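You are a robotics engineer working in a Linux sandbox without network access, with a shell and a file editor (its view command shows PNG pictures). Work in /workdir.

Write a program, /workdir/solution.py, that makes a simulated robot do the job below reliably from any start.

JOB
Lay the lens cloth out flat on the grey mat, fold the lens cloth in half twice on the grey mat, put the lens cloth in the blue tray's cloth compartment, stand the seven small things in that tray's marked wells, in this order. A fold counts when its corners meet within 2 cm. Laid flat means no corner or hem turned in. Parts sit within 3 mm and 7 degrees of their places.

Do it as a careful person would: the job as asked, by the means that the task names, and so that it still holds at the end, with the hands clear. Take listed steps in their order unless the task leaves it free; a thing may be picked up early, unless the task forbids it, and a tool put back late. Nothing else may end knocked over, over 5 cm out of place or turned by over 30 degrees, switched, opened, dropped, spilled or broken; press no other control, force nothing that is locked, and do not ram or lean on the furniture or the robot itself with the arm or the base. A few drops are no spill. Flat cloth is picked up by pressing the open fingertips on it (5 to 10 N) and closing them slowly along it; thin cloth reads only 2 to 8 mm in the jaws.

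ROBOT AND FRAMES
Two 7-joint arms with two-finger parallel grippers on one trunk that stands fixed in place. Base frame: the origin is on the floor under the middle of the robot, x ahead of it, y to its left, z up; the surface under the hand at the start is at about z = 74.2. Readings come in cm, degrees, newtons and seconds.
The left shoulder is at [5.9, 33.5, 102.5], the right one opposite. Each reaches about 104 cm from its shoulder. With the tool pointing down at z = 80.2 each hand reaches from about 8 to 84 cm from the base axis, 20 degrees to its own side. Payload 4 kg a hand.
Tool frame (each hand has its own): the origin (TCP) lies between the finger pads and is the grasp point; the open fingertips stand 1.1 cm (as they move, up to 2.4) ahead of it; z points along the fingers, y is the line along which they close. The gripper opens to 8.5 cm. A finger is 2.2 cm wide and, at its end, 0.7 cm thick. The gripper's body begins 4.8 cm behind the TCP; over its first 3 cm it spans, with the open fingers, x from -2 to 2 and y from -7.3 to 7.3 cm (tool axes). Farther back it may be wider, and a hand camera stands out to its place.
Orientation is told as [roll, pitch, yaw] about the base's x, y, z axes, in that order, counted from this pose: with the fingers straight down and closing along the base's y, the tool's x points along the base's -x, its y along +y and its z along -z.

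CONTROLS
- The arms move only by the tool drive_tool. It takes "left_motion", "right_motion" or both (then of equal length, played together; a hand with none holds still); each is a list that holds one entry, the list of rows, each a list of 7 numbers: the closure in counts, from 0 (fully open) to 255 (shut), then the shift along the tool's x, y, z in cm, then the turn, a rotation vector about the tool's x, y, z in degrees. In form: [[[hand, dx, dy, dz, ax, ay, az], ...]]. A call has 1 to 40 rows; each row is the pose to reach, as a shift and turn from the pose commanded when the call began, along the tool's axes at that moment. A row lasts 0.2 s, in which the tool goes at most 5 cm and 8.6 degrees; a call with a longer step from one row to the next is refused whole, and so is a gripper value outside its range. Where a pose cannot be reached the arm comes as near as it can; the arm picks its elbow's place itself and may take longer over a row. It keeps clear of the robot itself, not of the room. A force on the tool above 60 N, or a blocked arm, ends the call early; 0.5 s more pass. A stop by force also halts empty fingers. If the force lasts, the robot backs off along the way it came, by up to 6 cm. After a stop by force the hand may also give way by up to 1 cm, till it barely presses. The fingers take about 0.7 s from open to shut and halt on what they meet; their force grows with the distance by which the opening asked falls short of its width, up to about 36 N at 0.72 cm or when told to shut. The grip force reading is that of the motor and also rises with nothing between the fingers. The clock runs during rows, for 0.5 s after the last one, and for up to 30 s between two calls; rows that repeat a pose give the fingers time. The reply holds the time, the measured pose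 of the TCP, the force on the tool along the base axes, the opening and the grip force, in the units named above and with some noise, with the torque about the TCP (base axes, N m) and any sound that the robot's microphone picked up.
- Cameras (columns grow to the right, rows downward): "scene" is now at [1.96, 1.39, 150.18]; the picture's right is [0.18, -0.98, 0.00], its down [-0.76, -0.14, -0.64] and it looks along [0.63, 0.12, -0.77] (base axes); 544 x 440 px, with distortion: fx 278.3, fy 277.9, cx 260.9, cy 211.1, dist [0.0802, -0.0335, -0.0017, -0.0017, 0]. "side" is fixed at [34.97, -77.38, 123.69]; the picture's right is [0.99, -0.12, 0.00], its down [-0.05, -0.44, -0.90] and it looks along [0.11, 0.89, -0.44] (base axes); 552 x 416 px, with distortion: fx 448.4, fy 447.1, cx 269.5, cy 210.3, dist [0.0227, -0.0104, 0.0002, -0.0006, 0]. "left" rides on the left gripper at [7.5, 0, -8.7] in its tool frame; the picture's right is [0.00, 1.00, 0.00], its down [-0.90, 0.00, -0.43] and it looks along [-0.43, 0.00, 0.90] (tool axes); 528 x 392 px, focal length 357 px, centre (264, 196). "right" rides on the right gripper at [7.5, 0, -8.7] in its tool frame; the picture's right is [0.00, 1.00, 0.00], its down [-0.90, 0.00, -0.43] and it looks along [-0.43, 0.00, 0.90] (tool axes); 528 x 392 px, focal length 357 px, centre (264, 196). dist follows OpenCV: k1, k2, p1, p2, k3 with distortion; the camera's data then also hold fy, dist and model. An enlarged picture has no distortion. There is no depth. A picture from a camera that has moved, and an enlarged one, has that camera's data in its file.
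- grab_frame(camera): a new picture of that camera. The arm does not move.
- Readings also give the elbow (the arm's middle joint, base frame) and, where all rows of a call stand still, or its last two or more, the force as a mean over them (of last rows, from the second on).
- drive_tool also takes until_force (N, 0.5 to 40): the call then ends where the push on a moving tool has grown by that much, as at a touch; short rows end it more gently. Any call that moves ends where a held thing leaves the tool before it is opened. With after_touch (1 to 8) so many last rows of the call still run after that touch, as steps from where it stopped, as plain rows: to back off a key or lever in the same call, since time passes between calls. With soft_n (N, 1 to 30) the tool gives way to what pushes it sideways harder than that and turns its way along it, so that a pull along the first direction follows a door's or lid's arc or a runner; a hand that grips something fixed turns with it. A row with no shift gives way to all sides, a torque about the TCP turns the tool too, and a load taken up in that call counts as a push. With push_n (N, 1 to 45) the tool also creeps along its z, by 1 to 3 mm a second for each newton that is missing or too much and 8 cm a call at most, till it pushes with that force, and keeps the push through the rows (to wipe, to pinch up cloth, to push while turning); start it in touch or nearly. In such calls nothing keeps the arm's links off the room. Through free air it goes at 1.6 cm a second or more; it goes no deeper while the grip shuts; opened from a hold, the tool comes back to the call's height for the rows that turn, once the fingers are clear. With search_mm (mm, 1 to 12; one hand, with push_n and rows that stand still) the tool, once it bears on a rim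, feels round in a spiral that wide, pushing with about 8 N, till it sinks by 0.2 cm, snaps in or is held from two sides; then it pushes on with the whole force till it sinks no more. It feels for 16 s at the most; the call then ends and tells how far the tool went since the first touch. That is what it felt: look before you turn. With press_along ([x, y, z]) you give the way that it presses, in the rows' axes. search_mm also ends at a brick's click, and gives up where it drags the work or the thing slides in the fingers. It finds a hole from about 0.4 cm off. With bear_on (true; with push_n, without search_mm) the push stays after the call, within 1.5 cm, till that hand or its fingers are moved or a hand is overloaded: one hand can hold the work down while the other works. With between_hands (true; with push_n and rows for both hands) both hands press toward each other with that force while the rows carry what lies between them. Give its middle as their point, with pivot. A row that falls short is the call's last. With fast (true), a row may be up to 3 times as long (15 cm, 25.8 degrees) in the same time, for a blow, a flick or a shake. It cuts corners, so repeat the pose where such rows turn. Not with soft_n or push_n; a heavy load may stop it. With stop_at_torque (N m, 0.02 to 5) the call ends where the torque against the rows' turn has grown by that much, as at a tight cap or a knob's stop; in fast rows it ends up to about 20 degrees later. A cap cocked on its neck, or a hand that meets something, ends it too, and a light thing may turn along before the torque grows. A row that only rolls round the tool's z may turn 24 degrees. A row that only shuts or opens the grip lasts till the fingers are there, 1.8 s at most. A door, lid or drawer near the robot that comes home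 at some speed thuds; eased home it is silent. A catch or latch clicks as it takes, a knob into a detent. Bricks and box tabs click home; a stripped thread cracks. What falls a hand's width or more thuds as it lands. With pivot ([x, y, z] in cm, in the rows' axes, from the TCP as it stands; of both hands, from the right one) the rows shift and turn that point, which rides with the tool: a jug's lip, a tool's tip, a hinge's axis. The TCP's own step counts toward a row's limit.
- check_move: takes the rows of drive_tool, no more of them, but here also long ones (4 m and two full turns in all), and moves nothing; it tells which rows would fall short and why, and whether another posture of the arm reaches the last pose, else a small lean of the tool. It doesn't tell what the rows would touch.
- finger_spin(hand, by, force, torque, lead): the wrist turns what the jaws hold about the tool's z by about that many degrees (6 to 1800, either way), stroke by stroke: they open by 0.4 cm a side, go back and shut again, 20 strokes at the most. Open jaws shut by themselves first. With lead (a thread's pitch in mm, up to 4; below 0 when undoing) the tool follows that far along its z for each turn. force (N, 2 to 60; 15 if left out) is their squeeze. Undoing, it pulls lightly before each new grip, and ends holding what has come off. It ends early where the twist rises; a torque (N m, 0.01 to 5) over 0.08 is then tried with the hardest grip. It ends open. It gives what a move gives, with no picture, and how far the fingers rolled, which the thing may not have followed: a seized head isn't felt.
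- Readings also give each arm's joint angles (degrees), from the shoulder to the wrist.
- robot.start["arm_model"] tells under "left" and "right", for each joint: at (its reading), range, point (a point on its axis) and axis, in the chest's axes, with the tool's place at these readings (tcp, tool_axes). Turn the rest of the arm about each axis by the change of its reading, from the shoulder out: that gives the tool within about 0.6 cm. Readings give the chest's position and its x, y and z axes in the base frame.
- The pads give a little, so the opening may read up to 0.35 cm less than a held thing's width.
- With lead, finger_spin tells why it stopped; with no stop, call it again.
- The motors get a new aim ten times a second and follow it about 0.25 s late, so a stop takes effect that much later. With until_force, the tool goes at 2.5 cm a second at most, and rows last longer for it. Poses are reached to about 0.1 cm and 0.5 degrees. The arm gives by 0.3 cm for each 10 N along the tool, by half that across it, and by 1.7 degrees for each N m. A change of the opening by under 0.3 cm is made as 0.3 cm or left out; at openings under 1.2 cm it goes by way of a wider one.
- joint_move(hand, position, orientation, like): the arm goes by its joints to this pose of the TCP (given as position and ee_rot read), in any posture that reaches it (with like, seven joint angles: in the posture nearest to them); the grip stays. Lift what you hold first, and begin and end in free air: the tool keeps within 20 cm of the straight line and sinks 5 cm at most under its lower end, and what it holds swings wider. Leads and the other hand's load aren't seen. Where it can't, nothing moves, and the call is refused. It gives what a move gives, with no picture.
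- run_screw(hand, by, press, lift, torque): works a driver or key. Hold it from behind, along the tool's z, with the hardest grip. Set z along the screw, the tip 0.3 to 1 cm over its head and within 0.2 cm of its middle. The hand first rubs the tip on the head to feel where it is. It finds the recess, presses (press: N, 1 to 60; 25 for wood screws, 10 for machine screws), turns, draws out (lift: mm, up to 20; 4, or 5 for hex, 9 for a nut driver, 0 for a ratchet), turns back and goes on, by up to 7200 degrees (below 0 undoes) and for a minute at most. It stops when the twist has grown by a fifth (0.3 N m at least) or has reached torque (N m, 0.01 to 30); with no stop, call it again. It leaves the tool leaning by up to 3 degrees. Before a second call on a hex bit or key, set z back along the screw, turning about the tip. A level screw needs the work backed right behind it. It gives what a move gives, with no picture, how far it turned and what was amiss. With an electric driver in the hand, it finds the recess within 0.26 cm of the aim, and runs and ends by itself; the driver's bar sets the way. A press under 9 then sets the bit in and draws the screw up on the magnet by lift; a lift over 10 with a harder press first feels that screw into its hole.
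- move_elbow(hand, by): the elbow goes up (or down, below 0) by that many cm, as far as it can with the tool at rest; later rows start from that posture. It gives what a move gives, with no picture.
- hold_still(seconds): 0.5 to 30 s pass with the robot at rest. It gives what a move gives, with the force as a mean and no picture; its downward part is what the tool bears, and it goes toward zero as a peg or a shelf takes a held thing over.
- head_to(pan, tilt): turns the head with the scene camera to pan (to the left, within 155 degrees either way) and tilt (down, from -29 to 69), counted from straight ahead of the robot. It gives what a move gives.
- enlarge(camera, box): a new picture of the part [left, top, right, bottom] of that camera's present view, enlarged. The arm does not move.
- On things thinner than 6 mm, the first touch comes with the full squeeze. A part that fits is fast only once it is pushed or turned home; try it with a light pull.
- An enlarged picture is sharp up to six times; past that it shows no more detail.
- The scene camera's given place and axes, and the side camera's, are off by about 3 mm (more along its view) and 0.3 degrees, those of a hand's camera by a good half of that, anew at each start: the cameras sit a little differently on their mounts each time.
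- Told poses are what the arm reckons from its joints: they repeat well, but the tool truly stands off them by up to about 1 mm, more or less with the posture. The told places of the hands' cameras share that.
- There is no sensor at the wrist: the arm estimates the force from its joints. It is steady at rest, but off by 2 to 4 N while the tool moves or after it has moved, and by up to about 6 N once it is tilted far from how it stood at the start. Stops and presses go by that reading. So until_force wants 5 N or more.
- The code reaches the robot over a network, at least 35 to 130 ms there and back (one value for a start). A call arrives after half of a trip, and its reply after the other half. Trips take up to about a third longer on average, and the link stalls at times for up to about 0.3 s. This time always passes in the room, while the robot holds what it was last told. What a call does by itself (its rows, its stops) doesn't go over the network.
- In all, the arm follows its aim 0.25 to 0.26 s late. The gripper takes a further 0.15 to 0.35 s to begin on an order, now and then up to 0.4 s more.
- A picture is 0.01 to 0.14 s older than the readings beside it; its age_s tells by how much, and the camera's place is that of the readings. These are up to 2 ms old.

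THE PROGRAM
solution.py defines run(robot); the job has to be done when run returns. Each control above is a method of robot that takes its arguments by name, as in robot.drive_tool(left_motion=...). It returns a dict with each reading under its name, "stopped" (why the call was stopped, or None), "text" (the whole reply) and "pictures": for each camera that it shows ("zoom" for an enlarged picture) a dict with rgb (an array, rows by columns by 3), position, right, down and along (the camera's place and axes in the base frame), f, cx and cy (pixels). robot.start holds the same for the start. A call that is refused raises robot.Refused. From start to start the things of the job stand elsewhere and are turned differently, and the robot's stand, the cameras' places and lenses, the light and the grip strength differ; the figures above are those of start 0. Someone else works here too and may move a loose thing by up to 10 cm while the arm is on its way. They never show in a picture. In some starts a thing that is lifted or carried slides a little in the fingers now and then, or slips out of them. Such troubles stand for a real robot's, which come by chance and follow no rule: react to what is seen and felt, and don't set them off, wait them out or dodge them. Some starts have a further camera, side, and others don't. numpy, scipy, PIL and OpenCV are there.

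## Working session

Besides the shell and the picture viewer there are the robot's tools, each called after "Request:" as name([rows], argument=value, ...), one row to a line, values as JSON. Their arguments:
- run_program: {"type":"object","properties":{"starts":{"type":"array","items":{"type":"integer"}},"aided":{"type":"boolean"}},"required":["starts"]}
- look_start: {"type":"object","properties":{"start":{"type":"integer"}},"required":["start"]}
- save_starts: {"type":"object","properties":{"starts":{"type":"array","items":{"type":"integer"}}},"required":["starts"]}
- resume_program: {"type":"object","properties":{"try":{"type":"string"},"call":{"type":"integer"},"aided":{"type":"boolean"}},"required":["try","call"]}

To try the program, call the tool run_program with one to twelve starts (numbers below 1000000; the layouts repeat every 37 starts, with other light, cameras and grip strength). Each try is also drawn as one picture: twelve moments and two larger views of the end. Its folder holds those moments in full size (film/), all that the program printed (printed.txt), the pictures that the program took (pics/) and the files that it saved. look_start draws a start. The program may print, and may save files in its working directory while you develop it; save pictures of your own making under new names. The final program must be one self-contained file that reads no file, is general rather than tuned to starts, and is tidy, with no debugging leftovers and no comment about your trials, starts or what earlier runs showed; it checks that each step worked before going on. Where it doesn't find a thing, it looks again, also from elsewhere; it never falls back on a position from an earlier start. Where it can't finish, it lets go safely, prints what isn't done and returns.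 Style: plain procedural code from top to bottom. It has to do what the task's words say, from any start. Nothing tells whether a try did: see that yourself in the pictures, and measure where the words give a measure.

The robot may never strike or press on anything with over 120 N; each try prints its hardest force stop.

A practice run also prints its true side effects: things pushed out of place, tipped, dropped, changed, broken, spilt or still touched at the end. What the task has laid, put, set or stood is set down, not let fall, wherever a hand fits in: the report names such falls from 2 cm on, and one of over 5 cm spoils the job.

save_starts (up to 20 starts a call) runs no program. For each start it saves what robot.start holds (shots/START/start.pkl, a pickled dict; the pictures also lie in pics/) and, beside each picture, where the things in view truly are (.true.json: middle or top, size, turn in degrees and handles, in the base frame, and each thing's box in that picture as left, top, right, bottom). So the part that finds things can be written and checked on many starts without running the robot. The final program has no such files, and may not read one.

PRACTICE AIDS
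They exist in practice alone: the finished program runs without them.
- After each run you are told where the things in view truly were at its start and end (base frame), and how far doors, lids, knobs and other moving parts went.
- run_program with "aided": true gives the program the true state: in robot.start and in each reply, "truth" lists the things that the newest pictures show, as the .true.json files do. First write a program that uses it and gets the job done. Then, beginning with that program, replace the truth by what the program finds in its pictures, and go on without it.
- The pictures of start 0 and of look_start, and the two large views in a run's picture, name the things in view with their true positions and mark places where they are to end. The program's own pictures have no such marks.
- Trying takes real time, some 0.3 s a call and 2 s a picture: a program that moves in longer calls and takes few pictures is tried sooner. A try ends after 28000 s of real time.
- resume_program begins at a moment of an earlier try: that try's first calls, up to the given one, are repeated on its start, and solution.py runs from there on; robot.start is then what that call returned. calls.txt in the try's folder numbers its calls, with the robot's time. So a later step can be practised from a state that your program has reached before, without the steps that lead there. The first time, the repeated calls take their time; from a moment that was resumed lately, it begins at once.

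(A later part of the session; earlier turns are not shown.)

```bash
cd /workdir/dev; cat things.py; cat main.py
```

```text
# ---------------------------------------------------------------- the small things: handling them

def plan_grip(hand, p, yaws, pitches, span, thing=None):
    """The yaw and the pitch (a lean along the pads) for the TCP at p that are in reach and keep clearest."""
    balls, plans, opening = obstacles(thing), [], span + (1.6 if thing else 1.0)
    for yaw, pitch in itertools.product((wrist_yaw(hand, p, y) for y in yaws), pitches):
        lean, turn = pitch * toward(yaw), abs(swing(hand, p, yaw))
        cost = abs(pitch) + 30 * abs(overreach(hand, p, lean)) + max(turn - 60, 0) / 10 + 5 * max(turn - WRIST_SWING, 0)
        gap = gripper_gap(p, tool_axes(yaw, lean), opening, balls)
        cost += 60 * max(1.2 - gap, 0)
        plans.append(dict(p=p, yaw=yaw, pitch=pitch, lean=lean, span=span, opening=opening, gap=gap, cost=cost))
    return min(plans, key=lambda plan: plan["cost"])


def span_of(thing, way):
    """The thing's width along a level way."""
    if thing["kind"] != BOX and thing["stands"]:
        return THINGS[thing["kind"]]["across"]
    return np.ptp(all_corners(thing["kind"]) @ (thing["R"].T @ vec(way, 0)))


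def plan_take(hand, thing):
    """How to take a thing from above; the hand at the tray takes a box by its faces."""
    R, pitches = thing["R"], (0, 5, -5, 10, -10, 16, -16)
    if not thing["stands"]:
        p = vec(thing["xy"] - R[:2, 2], ground(thing["xy"]) + 2.75)
        turns = [heading(R[:, 2])]
    else:
        p = thing["foot"] + THINGS[thing["kind"]]["grip"] * UP
        turns = heading(R[:, 0]) + vec((0, 90)[:1 + (hand == "left")] if thing["kind"] == BOX else range(0, 180, 15))
    plans = [plan_grip(hand, p, (yaw, yaw + 180), pitches, span_of(thing, toward(yaw + 90)), thing) for yaw in turns]
    return min(plans, key=lambda plan: plan["cost"] + plan["opening"])


def rise(hand, z):
    go(hand, dict(p=vec(pos(hand)[:2], max(pos(hand)[2], z)), step=2.5))


def look_closely(hand, rough):
    """Looks at a thing from three sides with the hand's camera; gives its exact pose, or None if it is not there."""
    kind, views, middle = rough["kind"], [], plan_take(hand, rough)["yaw"]
    rise(hand, 89)
    for turn in (90, -90, 0):
        yaw = easy_yaw(hand, rough["xy"], middle + turn)
        p = vec(rough["xy"] - (4.3 if rough["stands"] else 0) * toward(yaw), 89)
        go(hand, dict(p=p, yaw=easy_yaw(hand, p, yaw), lean=(0, 0), opening=FULL_OPENING), rest=2)
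        views.append(shaded(photo(hand)))
    standing, lying = (refined(best_place(kind, views, rough["xy"], stances(kind, up), 4.2, 0.35), views) for up in (True, False))
    thing = lying if lying["fit"] > 1.1 * standing["fit"] else standing
    if thing["stands"]:
        sides = [best_place(kind, [pic], thing["xy"], [thing["R"]], 0.4, 0.05)["xy"] for pic in views[:2]]
        thing = {**thing, **resting(kind, np.mean(sides, axis=0), thing["R"])}
    still_there = match(thing, views[-1], np.zeros((1, 3)), 0.25)[0] > 0.4 * thing["score"]
    return thing if thing["score"] > 0.17 and still_there else None


def take(hand, thing, plan):
    """Lowers the open fingers round a thing and shuts them; tells whether they hold it."""
    go(hand, dict(p=vec(plan["p"][:2], pos(hand)[2]), yaw=plan["yaw"], lean=plan["lean"], opening=plan["opening"]), rest=1)
    blocked = go(hand, dict(p=plan["p"], lean=plan["lean"], step=0.5), until_force=8)
    if not blocked or pos(hand)[2] < plan["p"][2] + 0.5:
        go(hand, dict(opening=0), rest=3)
        if 0.6 * plan["span"] < width(hand) < plan["span"] + 0.4:
            S["loose"] = [t for t in S["loose"] if norm(t["xy"] - thing["xy"]) > 2]
            return True
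    release(hand, plan)
    return False


def release(hand, plan):
    """Opens the fingers a little and draws them up and away."""
    go(hand, dict(opening=max(plan["opening"], width(hand) + 1.0)), rest=3)
    go(hand, dict(p=pos(hand) + 4 * UP, step=1), dict(p=vec(pos(hand)[:2], max(pos(hand)[2] + 4, 89))))


def carry(hand, goal, height):
    """Takes the held thing to above the goal, low over all that is in its way; tells whether it is still held."""
    balls, (yaw, lean), shares = obstacles(), attitude(hand), np.linspace(0, 1, 15)
    path = pos(hand)[:2] + shares[:, None] * (goal["p"] - pos(hand))[:2]
    near = np.linalg.norm(path[:, None] - balls[:, :2], axis=-1) < balls[:, 3] + 4.5
    tops = np.maximum((near * (balls[:, 2] + balls[:, 3])).max(1), np.where(is_open_bench(path, 4), MAT_TOP, BLOCK_TOP))
    rises = ndimage.maximum_filter1d(tops, 3) + height + 2.2
    rise(hand, rises[0])
    go(hand, *[dict(p=vec(xy, z), yaw=yaw + t * (goal["yaw"] - yaw), lean=lean + t * (goal["lean"] - lean))
               for xy, z, t in zip(path, rises, shares)], step=3.5, rest=1)
    return bool(holding([hand]))


def lower(hand, p, lean, free):
    """Goes down to p, feeling for a touch from free cm above it on; tells how far above p it came to rest."""
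    go(hand, dict(p=vec(p[:2], min(p[2] + free, pos(hand)[2])), lean=lean, step=2), rest=1)
    go(hand, dict(p=p - 0.5 * UP, lean=lean, step=0.3), until_force=6)
    return pos(hand)[2] - p[2]


def free_spot():
    """A clear place on the mat that both hands reach with ease."""
    def cost(xy):
        crowd = max(14 - np.linalg.norm(obstacles()[:, :2] - xy, axis=1).min(), 0)
        return sum(abs(norm(xy - SHOULDER[h][:2]) - 50) for h in S["hands"]) + 10 * crowd

    return min((on_bench(x, y) for x in range(-9, 13, 3) for y in range(-9, 13, 3)), key=cost)


def set_down(hand, thing, plan, yaws):
    """Sets the held thing down on the mat as it was taken, at one of the yaws; gives its new pose, or None."""
    spot, height = free_spot(), plan["p"][2] - ground(thing["xy"])
    goal = plan_grip(hand, vec(spot, MAT_TOP + height), yaws, [plan["pitch"]], plan["span"])
    if not carry(hand, goal, height):
        return None
    lower(hand, goal["p"], goal["lean"], 2.0)
    held = holding([hand])
    release(hand, goal)
    spin = turned(goal["yaw"] - plan["yaw"])
    moved = dict(resting(thing["kind"], spot + spin[:2, :2] @ (thing["xy"] - plan["p"][:2]), spin @ thing["R"]), score=1)
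    S["loose"].append(moved)
    return moved if held else None


def look_at_wells():
    """Fits the tray's pose to two opposite views from the right hand, whose errors cancel; tells whether it fits."""
    for again in (False, True):
        if again and not find_tray():
            break
        rise("right", 91)
        views = []
        for side in (1, -1):
            p = vec(in_tray(*BLOCK_MIDDLE), 92)
            yaw = wrist_yaw("right", p, S["tray"][2] + 90 * side)
            go("right", dict(p=p, yaw=yaw, lean=(0, 0), opening=FULL_OPENING), rest=2)
            views.append(shaded(photo("right")))
        if fit_tray(views, 1.0):
            return True
    return False


def put_in_well(hand, thing, plan, well):
    """Carries the held thing to its well and lowers it to the floor of it; tells whether it is in."""
    kind, height = thing["kind"], THINGS[thing["kind"]]["grip"]
    yaws = S["tray"][2] + vec((90, -90) if kind == BOX else range(0, 360, 15))
    goal = plan_grip(hand, vec(in_tray(*well), WELL_FLOOR + height), yaws, [plan["pitch"]], plan["span"])
    if not carry(hand, goal, height):
        return False
    short = lower(hand, goal["p"], goal["lean"], BLOCK_TOP - WELL_FLOOR + 2)
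    if holding([hand]) and 1.7 < short < 4.5:
        play({hand: [(pos(hand), axes(hand), 0)] * 10}, push_n=8, search_mm=4)
        short = lower(hand, vec(pos(hand)[:2], goal["p"][2]), goal["lean"], 4)
    if not holding([hand]) or short > 1.7:
        return False
    release(hand, goal)
    S["stowed"].append(dict(kind=kind, xy=goal["p"][:2], foot=goal["p"] - height * UP, R=turned(S["tray"][2] + 90)))
    return True


def hand_for(thing):
    """The hand at the tray if it reaches the thing well, else the other one."""
    near = norm(thing["xy"] - SHOULDER["right"][:2]) < 68 and from_bench(thing["xy"])[1] < MAT_HALF
    return "right" if near or "left" not in S["hands"] else "left"


def stow(kinds, well):
    """Stands a loose thing of the first kind in the well, unless it lies hemmed in; kinds are all that are still loose."""
    thing, misses = None, 0
    for _ in range(9):
        if thing is None:
            seen = survey(kinds, misses > 1)
            if not seen:
                continue
            seen = [t for t in seen if t["score"] > 0.8 * seen[0]["score"]]
            thing = seen[misses // 2 % len(seen)]
        hand = hand_for(thing)
        if OTHER[hand] in S["hands"]:
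            park(OTHER[hand])
        if hand == "right" and thing["stands"] and not look_at_wells():
            return False
        thing = look_closely(hand, thing)
        plan = thing and plan_take(hand, thing)
        if thing and not thing["stands"] and plan["gap"] < 0.3 and len(kinds) > 1:
            return False
        if not thing or not take(hand, thing, plan):
            thing, misses = None, misses + 1
        elif not thing["stands"]:
            thing = stand_up(hand, thing, plan)
        elif hand == "right" and put_in_well(hand, thing, plan, well):
            return True
        else:
            thing = set_down(hand, thing, plan, range(0, 360, 30)) if holding([hand]) else None
    return False


def stow_things():
    """Stands all the small things in their wells, with a second round for those left; gives the names of those not in."""
    jobs = [(kind, well) for kind, thing in THINGS.items() for well in thing["wells"]]
    for _ in range(2):
        for job in list(jobs):
            jobs.remove(job)
            if not stow([kind for kind, _ in [job] + jobs], job[1]):
                jobs.append(job)
    return [kind for kind, _ in jobs]


def stand_up(hand, thing, plan):
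    """Lays a held, lying thing across the mat, takes it again with a leaning hand and swings it upright."""
    thing = set_down(hand, thing, plan, [bearing(hand, free_spot()) + quarter for quarter in (90, -90)])
    if thing is None:
        return None
    way, height = thing["R"][:2, 2], THINGS[thing["kind"]]["grip"] - 2.2
    p = corner_pose(thing["foot"][:2] + (height - 0.5) * way, -45 * way, 0) + 0.1 * UP
    plan = plan_grip(hand, p, [heading(way)], [-45], span_of(thing, left_of(way)), thing)
    if not take(hand, thing, plan):
        return None
    ahead, over = (p - thing["foot"])[:2] @ way, p[2] - thing["foot"][2]
    go(hand, dict(p=p + 8 * UP, step=2))
    p = vec(thing["xy"] - over * way, MAT_TOP + ahead)
    go(hand, dict(p=p + 3 * UP, lean=45 * way), turn=5)
    lower(hand, p, 45 * way, 1.5)
    go(hand, dict(opening=plan["opening"] + 0.5), rest=3)
    go(hand, dict(p=pos(hand) - 6 * axes(hand)[:, 2], step=1), dict(p=pos(hand) - 6 * axes(hand)[:, 2] + 8 * UP))
    tip = Rot.from_rotvec(-90 * vec(left_of(way), 0), degrees=True).as_matrix()
    return dict(resting(thing["kind"], thing["xy"], tip @ thing["R"]), score=1)


# ---------------------------------------------------------------- the job

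def leniency():
    """By how much the checks of the folds are eased as the time for them runs out."""
    return np.interp(time_left(), (0, 500, 3000), (3.0, 0.35, 0.0))


def fold_flaw(cloth, floor):
    """Tidies the corners of a cloth that lies in four; gives by how much its size or its corners are still amiss."""
    size, stowed = frame_size(cloth), floor > MAT_TOP
    flaw = max(size[0] - 16.25, size[1] - 15.45 - 0.65 * stowed, 14.15 - size.min())
    return flaw if flaw > leniency() else max(flaw, align_corners(cloth, floor) - 1.5)


def is_in_compartment(cloth):
    return (abs(from_tray(cloth["outline"]) - COMPARTMENT) < 11).all()


def fold_and_stow(cloth):
    """Folds the flat cloth twice and puts it in the tray; gives its flaw as it lies there, endless if a step failed."""
    fold_once(cloth)
    cloth = see_cloth()
    cloth = see_cloth() if has_size(cloth, 15, 30) and square_up(cloth) < 1.5 + leniency() else None
    if not has_size(cloth, 15, 30):
        return math.inf
    fold_again(cloth)
    cloth = see_cloth()
    for _ in range(3):
        if not cloth or abs(from_bench(cloth["outline"])).max() > MAT_HALF + 1:
            break
        if fold_flaw(cloth, MAT_TOP) > leniency() or not find_tray():
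            break
        carry_to_tray(see_cloth() or cloth)
        cloth = see_cloth()
        if cloth and is_in_compartment(cloth):
            return fold_flaw(cloth, TRAY_FLOOR)
    return math.inf


def do_job():
    """Gives what could not be done."""
    if not find_bench():
        return ["anything, as the grey mat was not found"]
    if len(S["hands"]) < 2:
        return ["anything, as only one hand reaches the mat"]
    if not find_tray():
        return ["anything, as the blue tray was not found"]
    survey([kind for kind, thing in THINGS.items() for _ in thing["wells"]])
    for attempt in itertools.count():
        cloth = lay_flat(attempt > 0)
        if cloth is None:
            return ["laying the lens cloth flat, folding it and all that follows"]
        flaw = fold_and_stow(cloth)
        if flaw <= leniency():
            break
        print("The folds did not come out true; opening the cloth again.")
    undone = ["making sure that the folded cloth's corners meet within 2 cm"] if flaw > 0 else []
    return undone + [f"standing the {kind} in its well" for kind in stow_things()]


def put_down(hand):
    """Lowers what the hand still holds till it rests, and lets it go."""
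    if holding([hand]) and S["opening"][hand] < 0.1:
        go(hand, dict(p=vec(pos(hand)[:2], 77), step=1), until_force=6)
        go(hand, dict(opening=width(hand) + 2), rest=3)


def run(robot):
    begin(robot)
    try:
        undone = do_job()
    except robot.Refused as refusal:
        undone = [f"the rest of the job, as a call was refused ({refusal})"]
        for hand in HANDS:
            put_down(hand)
    if "hands" in S:
        park()
    print("Not done: " + "; ".join(undone) if undone else "Done.")
```

```bash
cd /workdir/dev; cat see.py; cat bench.py
```

```text
# ---------------------------------------------------------------- the small things and the tray: seeing them

BLOCK_TOP = 77.4
TRAY_FLOOR = 74.4
WELL_FLOOR = 74.8
TRAY_HALF = np.array([15.4, 10.4])
COMPARTMENT = (-5.2, 0.0)
BLOCK_MIDDLE = (9.78, 0.0)
BLOCK_HALF = (5.15, 9.87)
BOX, BLOCK = "cover glass box", "block of wells"
# Per thing: its wells (x, y in the tray), the TCP's height over its foot when held, its width there,
# and its parts from the top down, each a colour and rings of (height, radius).
THINGS = {
    BOX: dict(wells=((7.03, 6.78), (7.03, 0.95)), grip=5.7, across=1.8, parts=(("green", ((0, 1), (5, 1))),)),
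    "air blower": dict(wells=((12.2, 6.5),), grip=5.8, across=4.5, parts=(
        ("black", ((6.7, 0.58), (10.4, 0.2))),
        ("orange", ((0, 1.9), (0.4, 2.25), (3.6, 2.25), (5, 2.0), (6.1, 1.3), (6.7, 0.6))))),
    "lens fluid bottle": dict(wells=((12.2, -0.41),), grip=5.9, across=3.3, parts=(
        ("red", ((6.8, 0.9), (8.1, 0.9), (9.2, 0.4))), ("white", ((0, 1.65), (5.6, 1.65), (6.6, 0.8))))),
    "swab tube": dict(wells=((12.2, -6.81),), grip=5.9, across=2.4, parts=(
        ("white", ((7.5, 1.28), (9, 1.28))), ("yellow", ((0, 1.2), (7.5, 1.2))))),
    "lens brush": dict(wells=((7.02, -7.9),), grip=6.2, across=1.3, parts=(
        ("brown", ((7, 0.5), (7.8, 0.68), (8.8, 0.35))), ("grey", ((0, 0.64), (7, 0.64))))),
    "pen torch": dict(wells=((7.02, -3.99),), grip=7.6, across=1.95, parts=(
        ("black", ((6.6, 0.97), (8.2, 0.97))), ("black", ((0, 0.8), (6.6, 0.8))))),
}
# Per colour: its tone, and how far its hue and its brightness may stray.
COLOURS = {"green": ((0.38, 0.7, 0.5), 0.17, 0.6), "orange": ((0.76, 0.33, 0.2), 0.17, 0.6),
           "red": ((0.8, 0.26, 0.24), 0.17, 0.6), "yellow": ((0.76, 0.62, 0.23), 0.22, 0.6),
           "white": ((0.95, 0.95, 0.95), 0.13, 0.35), "grey": ((0.5, 0.51, 0.53), 0.11, 0.3),
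           "brown": ((0.29, 0.26, 0.24), 0.11, 0.3), "black": ((0.17, 0.17, 0.17), 0.13, 0.5),
           "blue": ((0.25, 0.4, 0.75), 0.28, 0.8), "dark": ((0.33, 0.33, 0.33), 0.13, 0.5)}


def in_tray(x, y):
    return S["tray"][:2] + x * toward(S["tray"][2]) + y * toward(S["tray"][2] + 90)


def from_tray(p):
    d = np.asarray(p)[..., :2] - S["tray"][:2]
    return np.stack([d @ toward(S["tray"][2]), d @ toward(S["tray"][2] + 90)], -1)


def ground(p):
    """The height of what a thing rests on: the table, the mat, the block or the folded cloth in the tray."""
    z = np.where(abs(from_bench(p)).max(-1) < MAT_HALF, MAT_TOP, TABLE_TOP)
    if "tray" not in S:
        return z
    q = from_tray(p)
    return np.where((abs(q) > TRAY_HALF).any(-1), z, np.where(q[..., 0] > 4.6, BLOCK_TOP, TRAY_FLOOR + 0.7))


def is_open_bench(p, margin):
    """Whether places lie behind the table's front edge and that far from the tray."""
    off_tray = (abs(from_tray(p)) > TRAY_HALF + margin).any(-1) if "tray" in S else True
    return off_tray & (from_bench(p)[..., 0] > -22)


def shade(tone):
    """Two measures of hue and one of brightness."""
    r, g, b = np.moveaxis(np.log(np.asarray(tone, np.float32) + 0.05), -1, 0)
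    return np.stack([r - g, b - g, np.maximum(r, g)], -1)


def shaded(pic):
    """The picture with "shade", evened out for the camera's exposure by the table and the mat."""
    grid = level_grid(on_bench(8, 8), 60, TABLE_TOP, 1.0)
    seen = sample(pic, pic["tone"][..., 1], grid, np.nan) * np.where(ground(grid) > TABLE_TOP, WHITE_OVER_MAT[1], 1)
    seen = seen[np.isfinite(seen) & is_open_bench(grid, 3)]
    return {**pic, "shade": shade(cv2.GaussianBlur(pic["tone"], (0, 0), 0.6) / (np.percentile(seen, 60) if len(seen) else 1))}


def shades_at(pic, points):
    return sample(pic, pic["shade"], points, (np.nan,) * 3)


def likeness(shades, colour):
    tone, hue, light = COLOURS[colour]
    return np.nan_to_num(np.exp(-0.5 * (((shades - shade(tone)) / np.float32([hue, hue, light])) ** 2).sum(-1)))


def edge_strength(pic, points, outs, gap):
    step = np.linalg.norm(shades_at(pic, points - gap * outs) - shades_at(pic, points + gap * outs), axis=-1)
    return np.nan_to_num(step / (step + 0.25))


def turned(yaw):
    return Rot.from_euler("z", yaw, degrees=True).as_matrix()


def footprint(kind):
    if kind == BOX:
        return np.array([(2.2, 0.9), (-2.2, 0.9), (-2.2, -0.9), (2.2, -0.9)])
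    return np.array([toward(a) for a in range(0, 360, 15)])


def part_corners(kind, rings):
    return np.array([(r * x, r * y, z) for z, r in rings for x, y in footprint(kind)])


def all_corners(kind):
    return np.vstack([part_corners(kind, rings) for _, rings in THINGS[kind]["parts"]])


def resting(kind, xy, R):
    """A thing turned by R that rests on the bench with its middle over xy."""
    if kind == BLOCK:
        return dict(kind=kind, xy=vec(xy), R=R, foot=vec(xy, BLOCK_TOP), stands=True)
    corners = all_corners(kind)
    foot = vec(xy - R[:2, 2] * corners[:, 2].max() / 2, ground(xy) - (corners @ R[2]).min())
    return dict(kind=kind, xy=vec(xy), R=R, foot=foot, stands=R[2, 2] > 0.9)


def along_loop(corners, view):
    """Evenly spaced points round a convex loop, and the ways out of it there as seen along view."""
    loop = np.r_[corners, corners[:1]]
    steps = np.cross(np.diff(loop, axis=0), unit(view))
    lengths = np.linalg.norm(steps, axis=1) + 1e-9
    at = np.interp(np.arange(0.2, lengths.sum(), 0.4), vec(0, np.cumsum(lengths)), range(len(loop)))
    k = at.astype(int)
    points, outs = loop[k] + (at - k)[:, None] * (loop[k + 1] - loop[k]), steps[k] / lengths[k, None]
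    return points, outs * np.sign(((points - corners.mean(0)) * outs).sum(1, keepdims=True))


def block_outline(block):
    """The edges of the block's top: its border and the rims of its wells."""
    def loop(corners):
        return along_loop(block["foot"] + np.c_[corners, np.zeros(len(corners))] @ block["R"].T, UP)

    rims = []
    for kind, thing in THINGS.items():
        shape = np.sign(footprint(BOX)) * (0.95, 2.25) if kind == BOX else footprint(kind) * (thing["parts"][-1][1][1][1] + 0.07)
        rims += [loop(shape + well - BLOCK_MIDDLE) for well in thing["wells"]]
    points, outs = np.concatenate(rims, axis=1)
    border, beyond = loop(np.sign(footprint(BOX)) * BLOCK_HALF)
    return [("dark", points, -outs), ("dark", border, beyond), ("blue", border, -beyond)]


def outline_of(thing, pic):
    """Per part: its colour, points along its outline as the camera sees it, and the ways out of it there."""
    if thing["kind"] == BLOCK:
        return block_outline(thing)
    nearer, parts = [], []
    for colour, rings in THINGS[thing["kind"]]["parts"]:
        corners = thing["foot"] + part_corners(thing["kind"], rings) @ thing["R"].T
        uv = project(pic, corners).astype(np.float32)
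        hull = cv2.convexHull(uv, returnPoints=False)[:, 0]
        points, outs = along_loop(corners[hull], corners.mean(0) - pic["position"])
        shown = [all(cv2.pointPolygonTest(h, q.tolist(), False) < 0 for h in nearer) for q in project(pic, points)]
        nearer.append(uv[hull])
        if any(shown):
            parts.append((colour, points[shown], outs[shown]))
    return parts


def match(thing, pic, shifts, gap):
    """How well the picture shows the thing when moved by each shift: from 0 to 1."""
    scores = []
    for colour, points, outs in outline_of(thing, pic):
        points = points + shifts[:, None]
        like = likeness(shades_at(pic, points - max(gap, 0.25) * outs), colour)
        scores.append(((like + like.mean(1, keepdims=True)) / 2 * edge_strength(pic, points, outs, gap)).mean(1))
    return np.prod(np.array(scores) + 0.02, axis=0) ** (1 / len(scores))


def best_place(kind, views, xy, turns, half, cell):
    """The resting place near xy, with one of the turns, that fits the views best."""
    shifts, found = level_grid((0, 0), half, 0, cell).reshape(-1, 3), []
    for R in turns:
        scores = np.mean([match(resting(kind, xy, R), pic, shifts, max(0.8 * cell, 0.1)) for pic in views], axis=0)
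        near = np.linalg.norm(shifts - shifts[scores.argmax()], axis=1) < 3 * cell
        weights = np.maximum(scores - 0.95 * scores.max(), 0) * near
        found.append((scores.max(), xy + weights @ shifts[:, :2] / weights.sum(), R))
    score, xy, R = max(found, key=lambda f: f[0])
    return dict(resting(kind, xy, R), score=score)


def refined(thing, views):
    """The thing with its place and turn fitted closely."""
    kind, fitted = thing["kind"], thing
    for half, cell, spin in ((0.6, 0.15, 2.0), (0.25, 0.05, 0.5)):
        spins = [0] if thing["stands"] and kind not in (BOX, BLOCK) else spin * np.arange(-4, 5) / (1 + 3 * (kind == BLOCK))
        fitted = best_place(kind, views, fitted["xy"], [turned(a) @ fitted["R"] for a in spins], half, cell)
    return dict(fitted, score=thing["score"], fit=fitted["score"])


def stances(kind, standing):
    """The turns in which a thing may stand, or lie."""
    yaws = range(0, 180, 12) if kind == BOX else [0] if standing else range(0, 360, 10)
    return [turned(yaw) @ Rot.from_euler("x", 0 if standing else 90, degrees=True).as_matrix() for yaw in yaws]


def likely_spots(kind, pic, middle, half):
    """Places on the bench over which the picture shows the thing's main colour against the bench's own."""
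    colour = next(c for c, _ in THINGS[kind]["parts"][::-1] if c != "white")
    grid = level_grid(middle, half, 0, 0.4)
    grid[..., 2] = ground(grid) + 1.5
    shades = shades_at(pic, grid)
    light = np.nan_to_num(shades[..., 2])
    odd = abs(light - ndimage.median_filter(light, 11)) / 0.25 + np.nan_to_num(np.ptp(shades[..., :2], axis=-1))
    weight = cv2.GaussianBlur(likeness(shades, colour) * np.minimum(odd, 1) * (from_bench(grid)[..., 0] > -22), (0, 0), 1.5)
    spots = []
    while len(spots) < 8 and weight.max() > 0.1:
        spots.append(grid[np.unravel_index(weight.argmax(), weight.shape)][:2])
        weight[np.linalg.norm(grid[..., :2] - spots[-1], axis=-1) < 3.5] = 0
    return spots


def scene_view(xy, half):
    turn_head(xy)
    return shaded(zoom("scene", S["scene"], [level_grid(xy, half, z, 2 * half) for z in (TABLE_TOP, 80)]))


def sightings(kind, pic, middle, half):
    """Poses in which the scene camera's picture may show the thing."""
    found, eye = [], pic["position"]
    for spot in likely_spots(kind, pic, middle, half):
        rise = 6.0 if kind == "lens fluid bottle" else 1.5
        under = spot + (eye[:2] - spot) * rise / (eye[2] - TABLE_TOP)
        found.append(best_place(kind, [pic], under, stances(kind, True), 3.6, 0.3))
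    if sum(t["score"] > 0.28 for t in distinct(found)) < len(THINGS[kind]["wells"]):
        for spot in likely_spots(kind, pic, middle, half):
            found.append(best_place(kind, [pic], spot, stances(kind, False), 4.4, 0.4))
    return found


def distinct(things):
    """The sightings from the best down, without those that lie on a better one."""
    kept = []
    for thing in sorted(things, key=lambda t: -t["score"]):
        if all(norm(thing["xy"] - other["xy"]) > 2.5 for other in kept):
            kept.append(thing)
    return kept


def survey(kinds, thorough=False):
    """Looks over the bench from the head for these loose things and notes the best sighting of each."""
    park()
    seen = []
    for k, area in enumerate(((-3, 38), (0, 0), (28, 38), (28, 0), (28, -38), (0, -45))):
        pic = scene_view(on_bench(*area), 23)
        seen += [t for kind in set(kinds) for t in sightings(kind, pic, on_bench(*area), 23)
                 if t["score"] > 0.16 and all(norm(t["xy"] - u["xy"]) > 3.3 for u in S["stowed"])]
        S["loose"] = [t for kind in set(kinds) for t in distinct(t for t in seen if t["kind"] == kind)[:kinds.count(kind)]]
        if not thorough and sum(t["score"] > 0.255 for t in S["loose"]) == len(kinds):
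            break
    return distinct(t for t in seen if t["kind"] == kinds[0])


def fit_tray(views, half):
    """Fits the tray's pose, from near the one that is noted, to the edges of its block; tells whether it fits."""
    turns = [turned(S["tray"][2] + a) for a in np.arange(-3 * half, 3.1 * half, 1.0)]
    blocks = [refined(best_place(BLOCK, [pic], in_tray(*BLOCK_MIDDLE), turns, half, 0.25), [pic]) for pic in views]
    if min(b["score"] for b in blocks) < 0.17 or norm(blocks[0]["xy"] - blocks[-1]["xy"]) > 1.2:
        return False
    way = unit(sum(b["R"][:2, 0] for b in blocks))
    S["tray"] = vec(np.mean([b["xy"] for b in blocks], axis=0) - BLOCK_MIDDLE[0] * way, heading(way))
    return True


def find_tray():
    """Finds the blue tray from the head; its block of wells is at the end that shows least blue."""
    park()
    for area in ((-1, -32), (15, -32), (-1, -45), (0, 0)):
        pic, grid = scene_view(on_bench(*area), 26), level_grid(on_bench(*area), 30, BLOCK_TOP - 1, 0.25)
        blue = (likeness(shades_at(pic, grid), "blue") > 0.3) & (abs(from_bench(grid)[..., 0] - 3) < 25.5)
        points = grid[largest(ndimage.binary_dilation(blue, iterations=2)) & blue][:, :2]
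        if len(points) > 500:
            middle, size, turn = cv2.minAreaRect(points.astype(np.float32))
            way = toward(turn + 90 * (size[1] > size[0]))
            S["tray"] = vec(middle, heading(way * np.sign((middle - points.mean(0)) @ way)))
            if fit_tray([pic], 2.0):
                return True
    return False


def balls_of(thing):
    """Balls (x, y, z, radius) that fill a thing."""
    rings = np.array(sorted(ring for _, rings in THINGS[thing["kind"]]["parts"] for ring in rings))
    heights = np.linspace(0.8, rings[-1, 0] - 0.4, 10)
    local = np.array([(x, 0, z) for x in ((-1.3, 0, 1.3) if thing["kind"] == BOX else (0,)) for z in heights])
    return np.c_[thing["foot"] + local @ thing["R"].T, np.interp(local[:, 2], *rings.T)]


def obstacles(save=None):
    """Balls for the tray's near walls and for all small things, save one that is about to be taken."""
    things = [t for t in S["loose"] + S["stowed"] if save is None or norm(t["xy"] - save["xy"]) > 2]
    walls = [in_tray(x, 10.2) for x in range(-15, 16)] + [in_tray(-15.2, y) for y in range(-10, 10)]
    return np.vstack([[vec(xy, 76.6, 0.8) for xy in walls]] + [balls_of(t) for t in things])


# ---------------------------------------------------------------- the bench

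def on_bench(x, y):
    """Base place of a point given from the mat's middle: x away from the robot, y to its left."""
    return S["mat"] + x * toward(S["yaw"]) + y * toward(S["yaw"] + 90)


def from_bench(p):
    d = np.asarray(p)[..., :2] - S["mat"]
    return np.stack([d @ toward(S["yaw"]), d @ toward(S["yaw"] + 90)], -1)


def rough_mat(pic):
    """Middle and turn of the dark square within a light border, or None."""
    grid = level_grid((50, -15), 80, MAT_TOP, 0.5)
    rgb = sample(pic, pic["rgb"], grid).astype(np.float32)
    white = np.percentile(rgb.min(-1), 95)
    light = (rgb.min(-1) > 0.65 * white).astype(np.float32)
    grey = ((rgb.max(-1) < 0.6 * white) & (rgb.min(-1) > 0.6 * rgb.max(-1))).astype(np.float32)
    offsets = level_grid((0, 0), 31, 0, 0.5)[..., :2]
    best = (0.0, None, None)
    for yaw in range(-45, 45, 3):
        out = np.maximum(abs(offsets @ toward(yaw)), abs(offsets @ toward(yaw + 90))) - MAT_HALF
        inside, border = (out < -0.5).astype(np.float32), ((out > 0.5) & (out < 2.5)).astype(np.float32)
        score = cv2.filter2D(grey, -1, inside / inside.sum()) * cv2.filter2D(light, -1, border / border.sum())
        if score.max() > best[0]:
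            best = (score.max(), grid[np.unravel_index(score.argmax(), score.shape)][:2], yaw)
    return best[1:] if best[0] > 0.4 else None


def mat_edges(pic, middle, yaw, span):
    """Points on the mat's edges in a picture, with each one's side (0 to 3)."""
    light = pic["rgb"].astype(np.float32).min(-1)
    across = np.linspace(-span, span, 61)
    points, sides = [], []
    for side in range(4):
        out = toward(yaw + 90 * side)
        for along in np.arange(-18, 18.1, 0.5):
            line = middle + along * left_of(out) + (MAT_HALF + across[:, None]) * out
            profile = sample(pic, light, np.c_[line, np.full(61, MAT_TOP)][None], np.nan)[0]
            dark, bright = profile[:6].mean(), profile[-6:].mean()
            if bright > 1.8 * dark and np.ptp(profile) < 1.25 * (bright - dark):
                share = np.clip((profile - dark) / (bright - dark), 0, 1).mean()
                points.append(middle + along * left_of(out) + (MAT_HALF + span * (1 - 2 * share)) * out)
                sides.append(side)
    return np.reshape(points, (-1, 2)), np.array(sides)


def edge_misses(points, sides, middle, yaw):
    turn = np.radians(yaw + 90 * sides)
    return ((points - middle) * np.c_[np.cos(turn), np.sin(turn)]).sum(1) - MAT_HALF


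def fit_mat(pic, middle, yaw):
    for span in (2.0, 1.0):
        points, sides = mat_edges(pic, middle, yaw, span)
        if len(points) < 80:
            return None
        fit = optimize.least_squares(lambda v: edge_misses(points, sides, v[:2], v[2]), vec(middle, yaw),
                                     loss="soft_l1", f_scale=0.1).x
        middle, yaw = fit[:2], fit[2]
    return middle, yaw


def within_reach(hand, xy, nearest, farthest):
    d = xy - SHOULDER[hand][:2]
    return SHOULDER[hand][:2] + unit(d) * np.clip(norm(d), nearest, farthest)


def parking(hand):
    aside = np.clip(40 - SIDE[hand] * S["mat"][1], 48, 60) if len(S["hands"]) > 1 else 48
    return vec(within_reach(hand, on_bench(0, aside * SIDE[hand]), 36, 56), 108)


def park(*hands):
    """Takes hands up and out of the scene camera's view of the work."""
    routes = {}
    for h in hands or S["hands"]:
        p = parking(h)
        routes[h] = [dict(p=vec(pos(h)[:2], max(pos(h)[2], 96))),
                     dict(p=p, yaw=bearing(h, p) - 180 + 60 * SIDE[h], lean=(0, 0))]
    if move(routes):
        for h in 2 * list(routes):
            go(h, dict(p=vec(within_reach(h, pos(h)[:2], 30, norm(pos(h) - SHOULDER[h]) - 12), pos(h)[2] + 4)))
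            go(h, routes[h][1])
    for h, (_, place) in routes.items():
        aside = (S["now"][h + "_elbow"] - SHOULDER[h])[:2] @ toward(bearing(h, pos(h)) + 90)
        if abs(aside) > 7 or norm(pos(h) - place["p"]) > 3:
            settle_posture(h, place["p"], place["yaw"])


def turn_head(xy):
    """Turns the head toward a place on the bench and notes its view."""
    d = vec(xy) - S["eye"]
    if norm(d - S["gaze"]) > 0.5:
        note(S["robot"].head_to(pan=heading(d), tilt=min(math.degrees(math.atan2(76, norm(d))), 68)))
    S.update(gaze=d, scene=photo("scene"))


def hand_view(hand, target, height, yaw):
    """A picture of the target from the hand's camera, that high above it."""
    p = vec(target[:2] + (7.5 - 0.27 * height) * toward(yaw), target[2] + height - 8.7)
    go(hand, dict(p=p, yaw=wrist_yaw(hand, p, yaw), lean=(0, 0), opening=FULL_OPENING), rest=2)
    return photo(hand)


def find_bench():
    """Finds the mat, clears the view and corrects the scene camera on the mat's edges."""
    for aim in (None, (50, 0), (40, -40), (40, 40)):
        if aim:
            turn_head(aim)
        found = rough_mat(photo("scene"))
        if found:
            break
    else:
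        return False
    S["mat"], turn = found
    S["yaw"] = heading(S["mat"]) + wrap(turn - heading(S["mat"]), 90)
    S["hands"] = [h for h in HANDS if norm(S["mat"] - SHOULDER[h][:2]) < 88]
    for h in S["hands"]:
        settle_posture(h, parking(h), bearing(h, parking(h)) - 180 + 60 * SIDE[h])
    turn_head(on_bench(0, 8))
    found = rough_mat(S["scene"])
    found = found and fit_mat(S["scene"], *found)
    if not found:
        return False
    S["mat"], S["yaw"] = found[0], S["yaw"] + wrap(found[1] - S["yaw"], 90)
    views = [("scene", zoom("scene", S["scene"], level_grid(S["mat"], 23, MAT_TOP, 23)))]
    for h in S["hands"]:
        corner = min((on_bench(x, 15 * SIDE[h]) for x in (-15, 15)),
                     key=lambda c: abs(norm(c - SHOULDER[h][:2]) - 46))
        go(h, dict(p=vec(corner, 102)))
        views += [(h, hand_view(h, vec(corner, MAT_TOP), 34, bearing(h, corner) + turn)) for turn in (90, -90)]
        park(h)
    calibrate(views)
    return True


def calibrate(views):
    """Notes each camera's white, and fits the mat's pose and the scene camera's mount to the mat's edges."""
    for camera, pic in views:
        tones = sample(pic, pic["rgb"].astype(np.float32), level_grid(S["mat"], 17, MAT_TOP, 0.5), (np.nan,) * 3)
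        S["white"][camera] = np.nanmedian(tones, axis=(0, 1)) * WHITE_OVER_MAT
    for span in (2.0, 0.8):
        seen = []
        for camera, pic in views:
            fixed = remounted(pic, S["mount"] * (camera == "scene"))
            points, sides = mat_edges(fixed, S["mat"], S["yaw"], span)
            if len(points):
                seen.append((camera == "scene", pic, project(fixed, np.c_[points, [MAT_TOP] * len(points)]), sides))

        def misses(v):
            return vec(*[edge_misses(on_level(remounted(pic, v[3:] * free), uv, MAT_TOP), sides, v[:2], v[2])
                         for free, pic, uv, sides in seen], v[3:])

        fit = optimize.least_squares(misses, vec(S["mat"], S["yaw"], S["mount"]), loss="soft_l1", f_scale=0.3).x
        S.update(mat=fit[:2], yaw=fit[2], mount=fit[3:])
```

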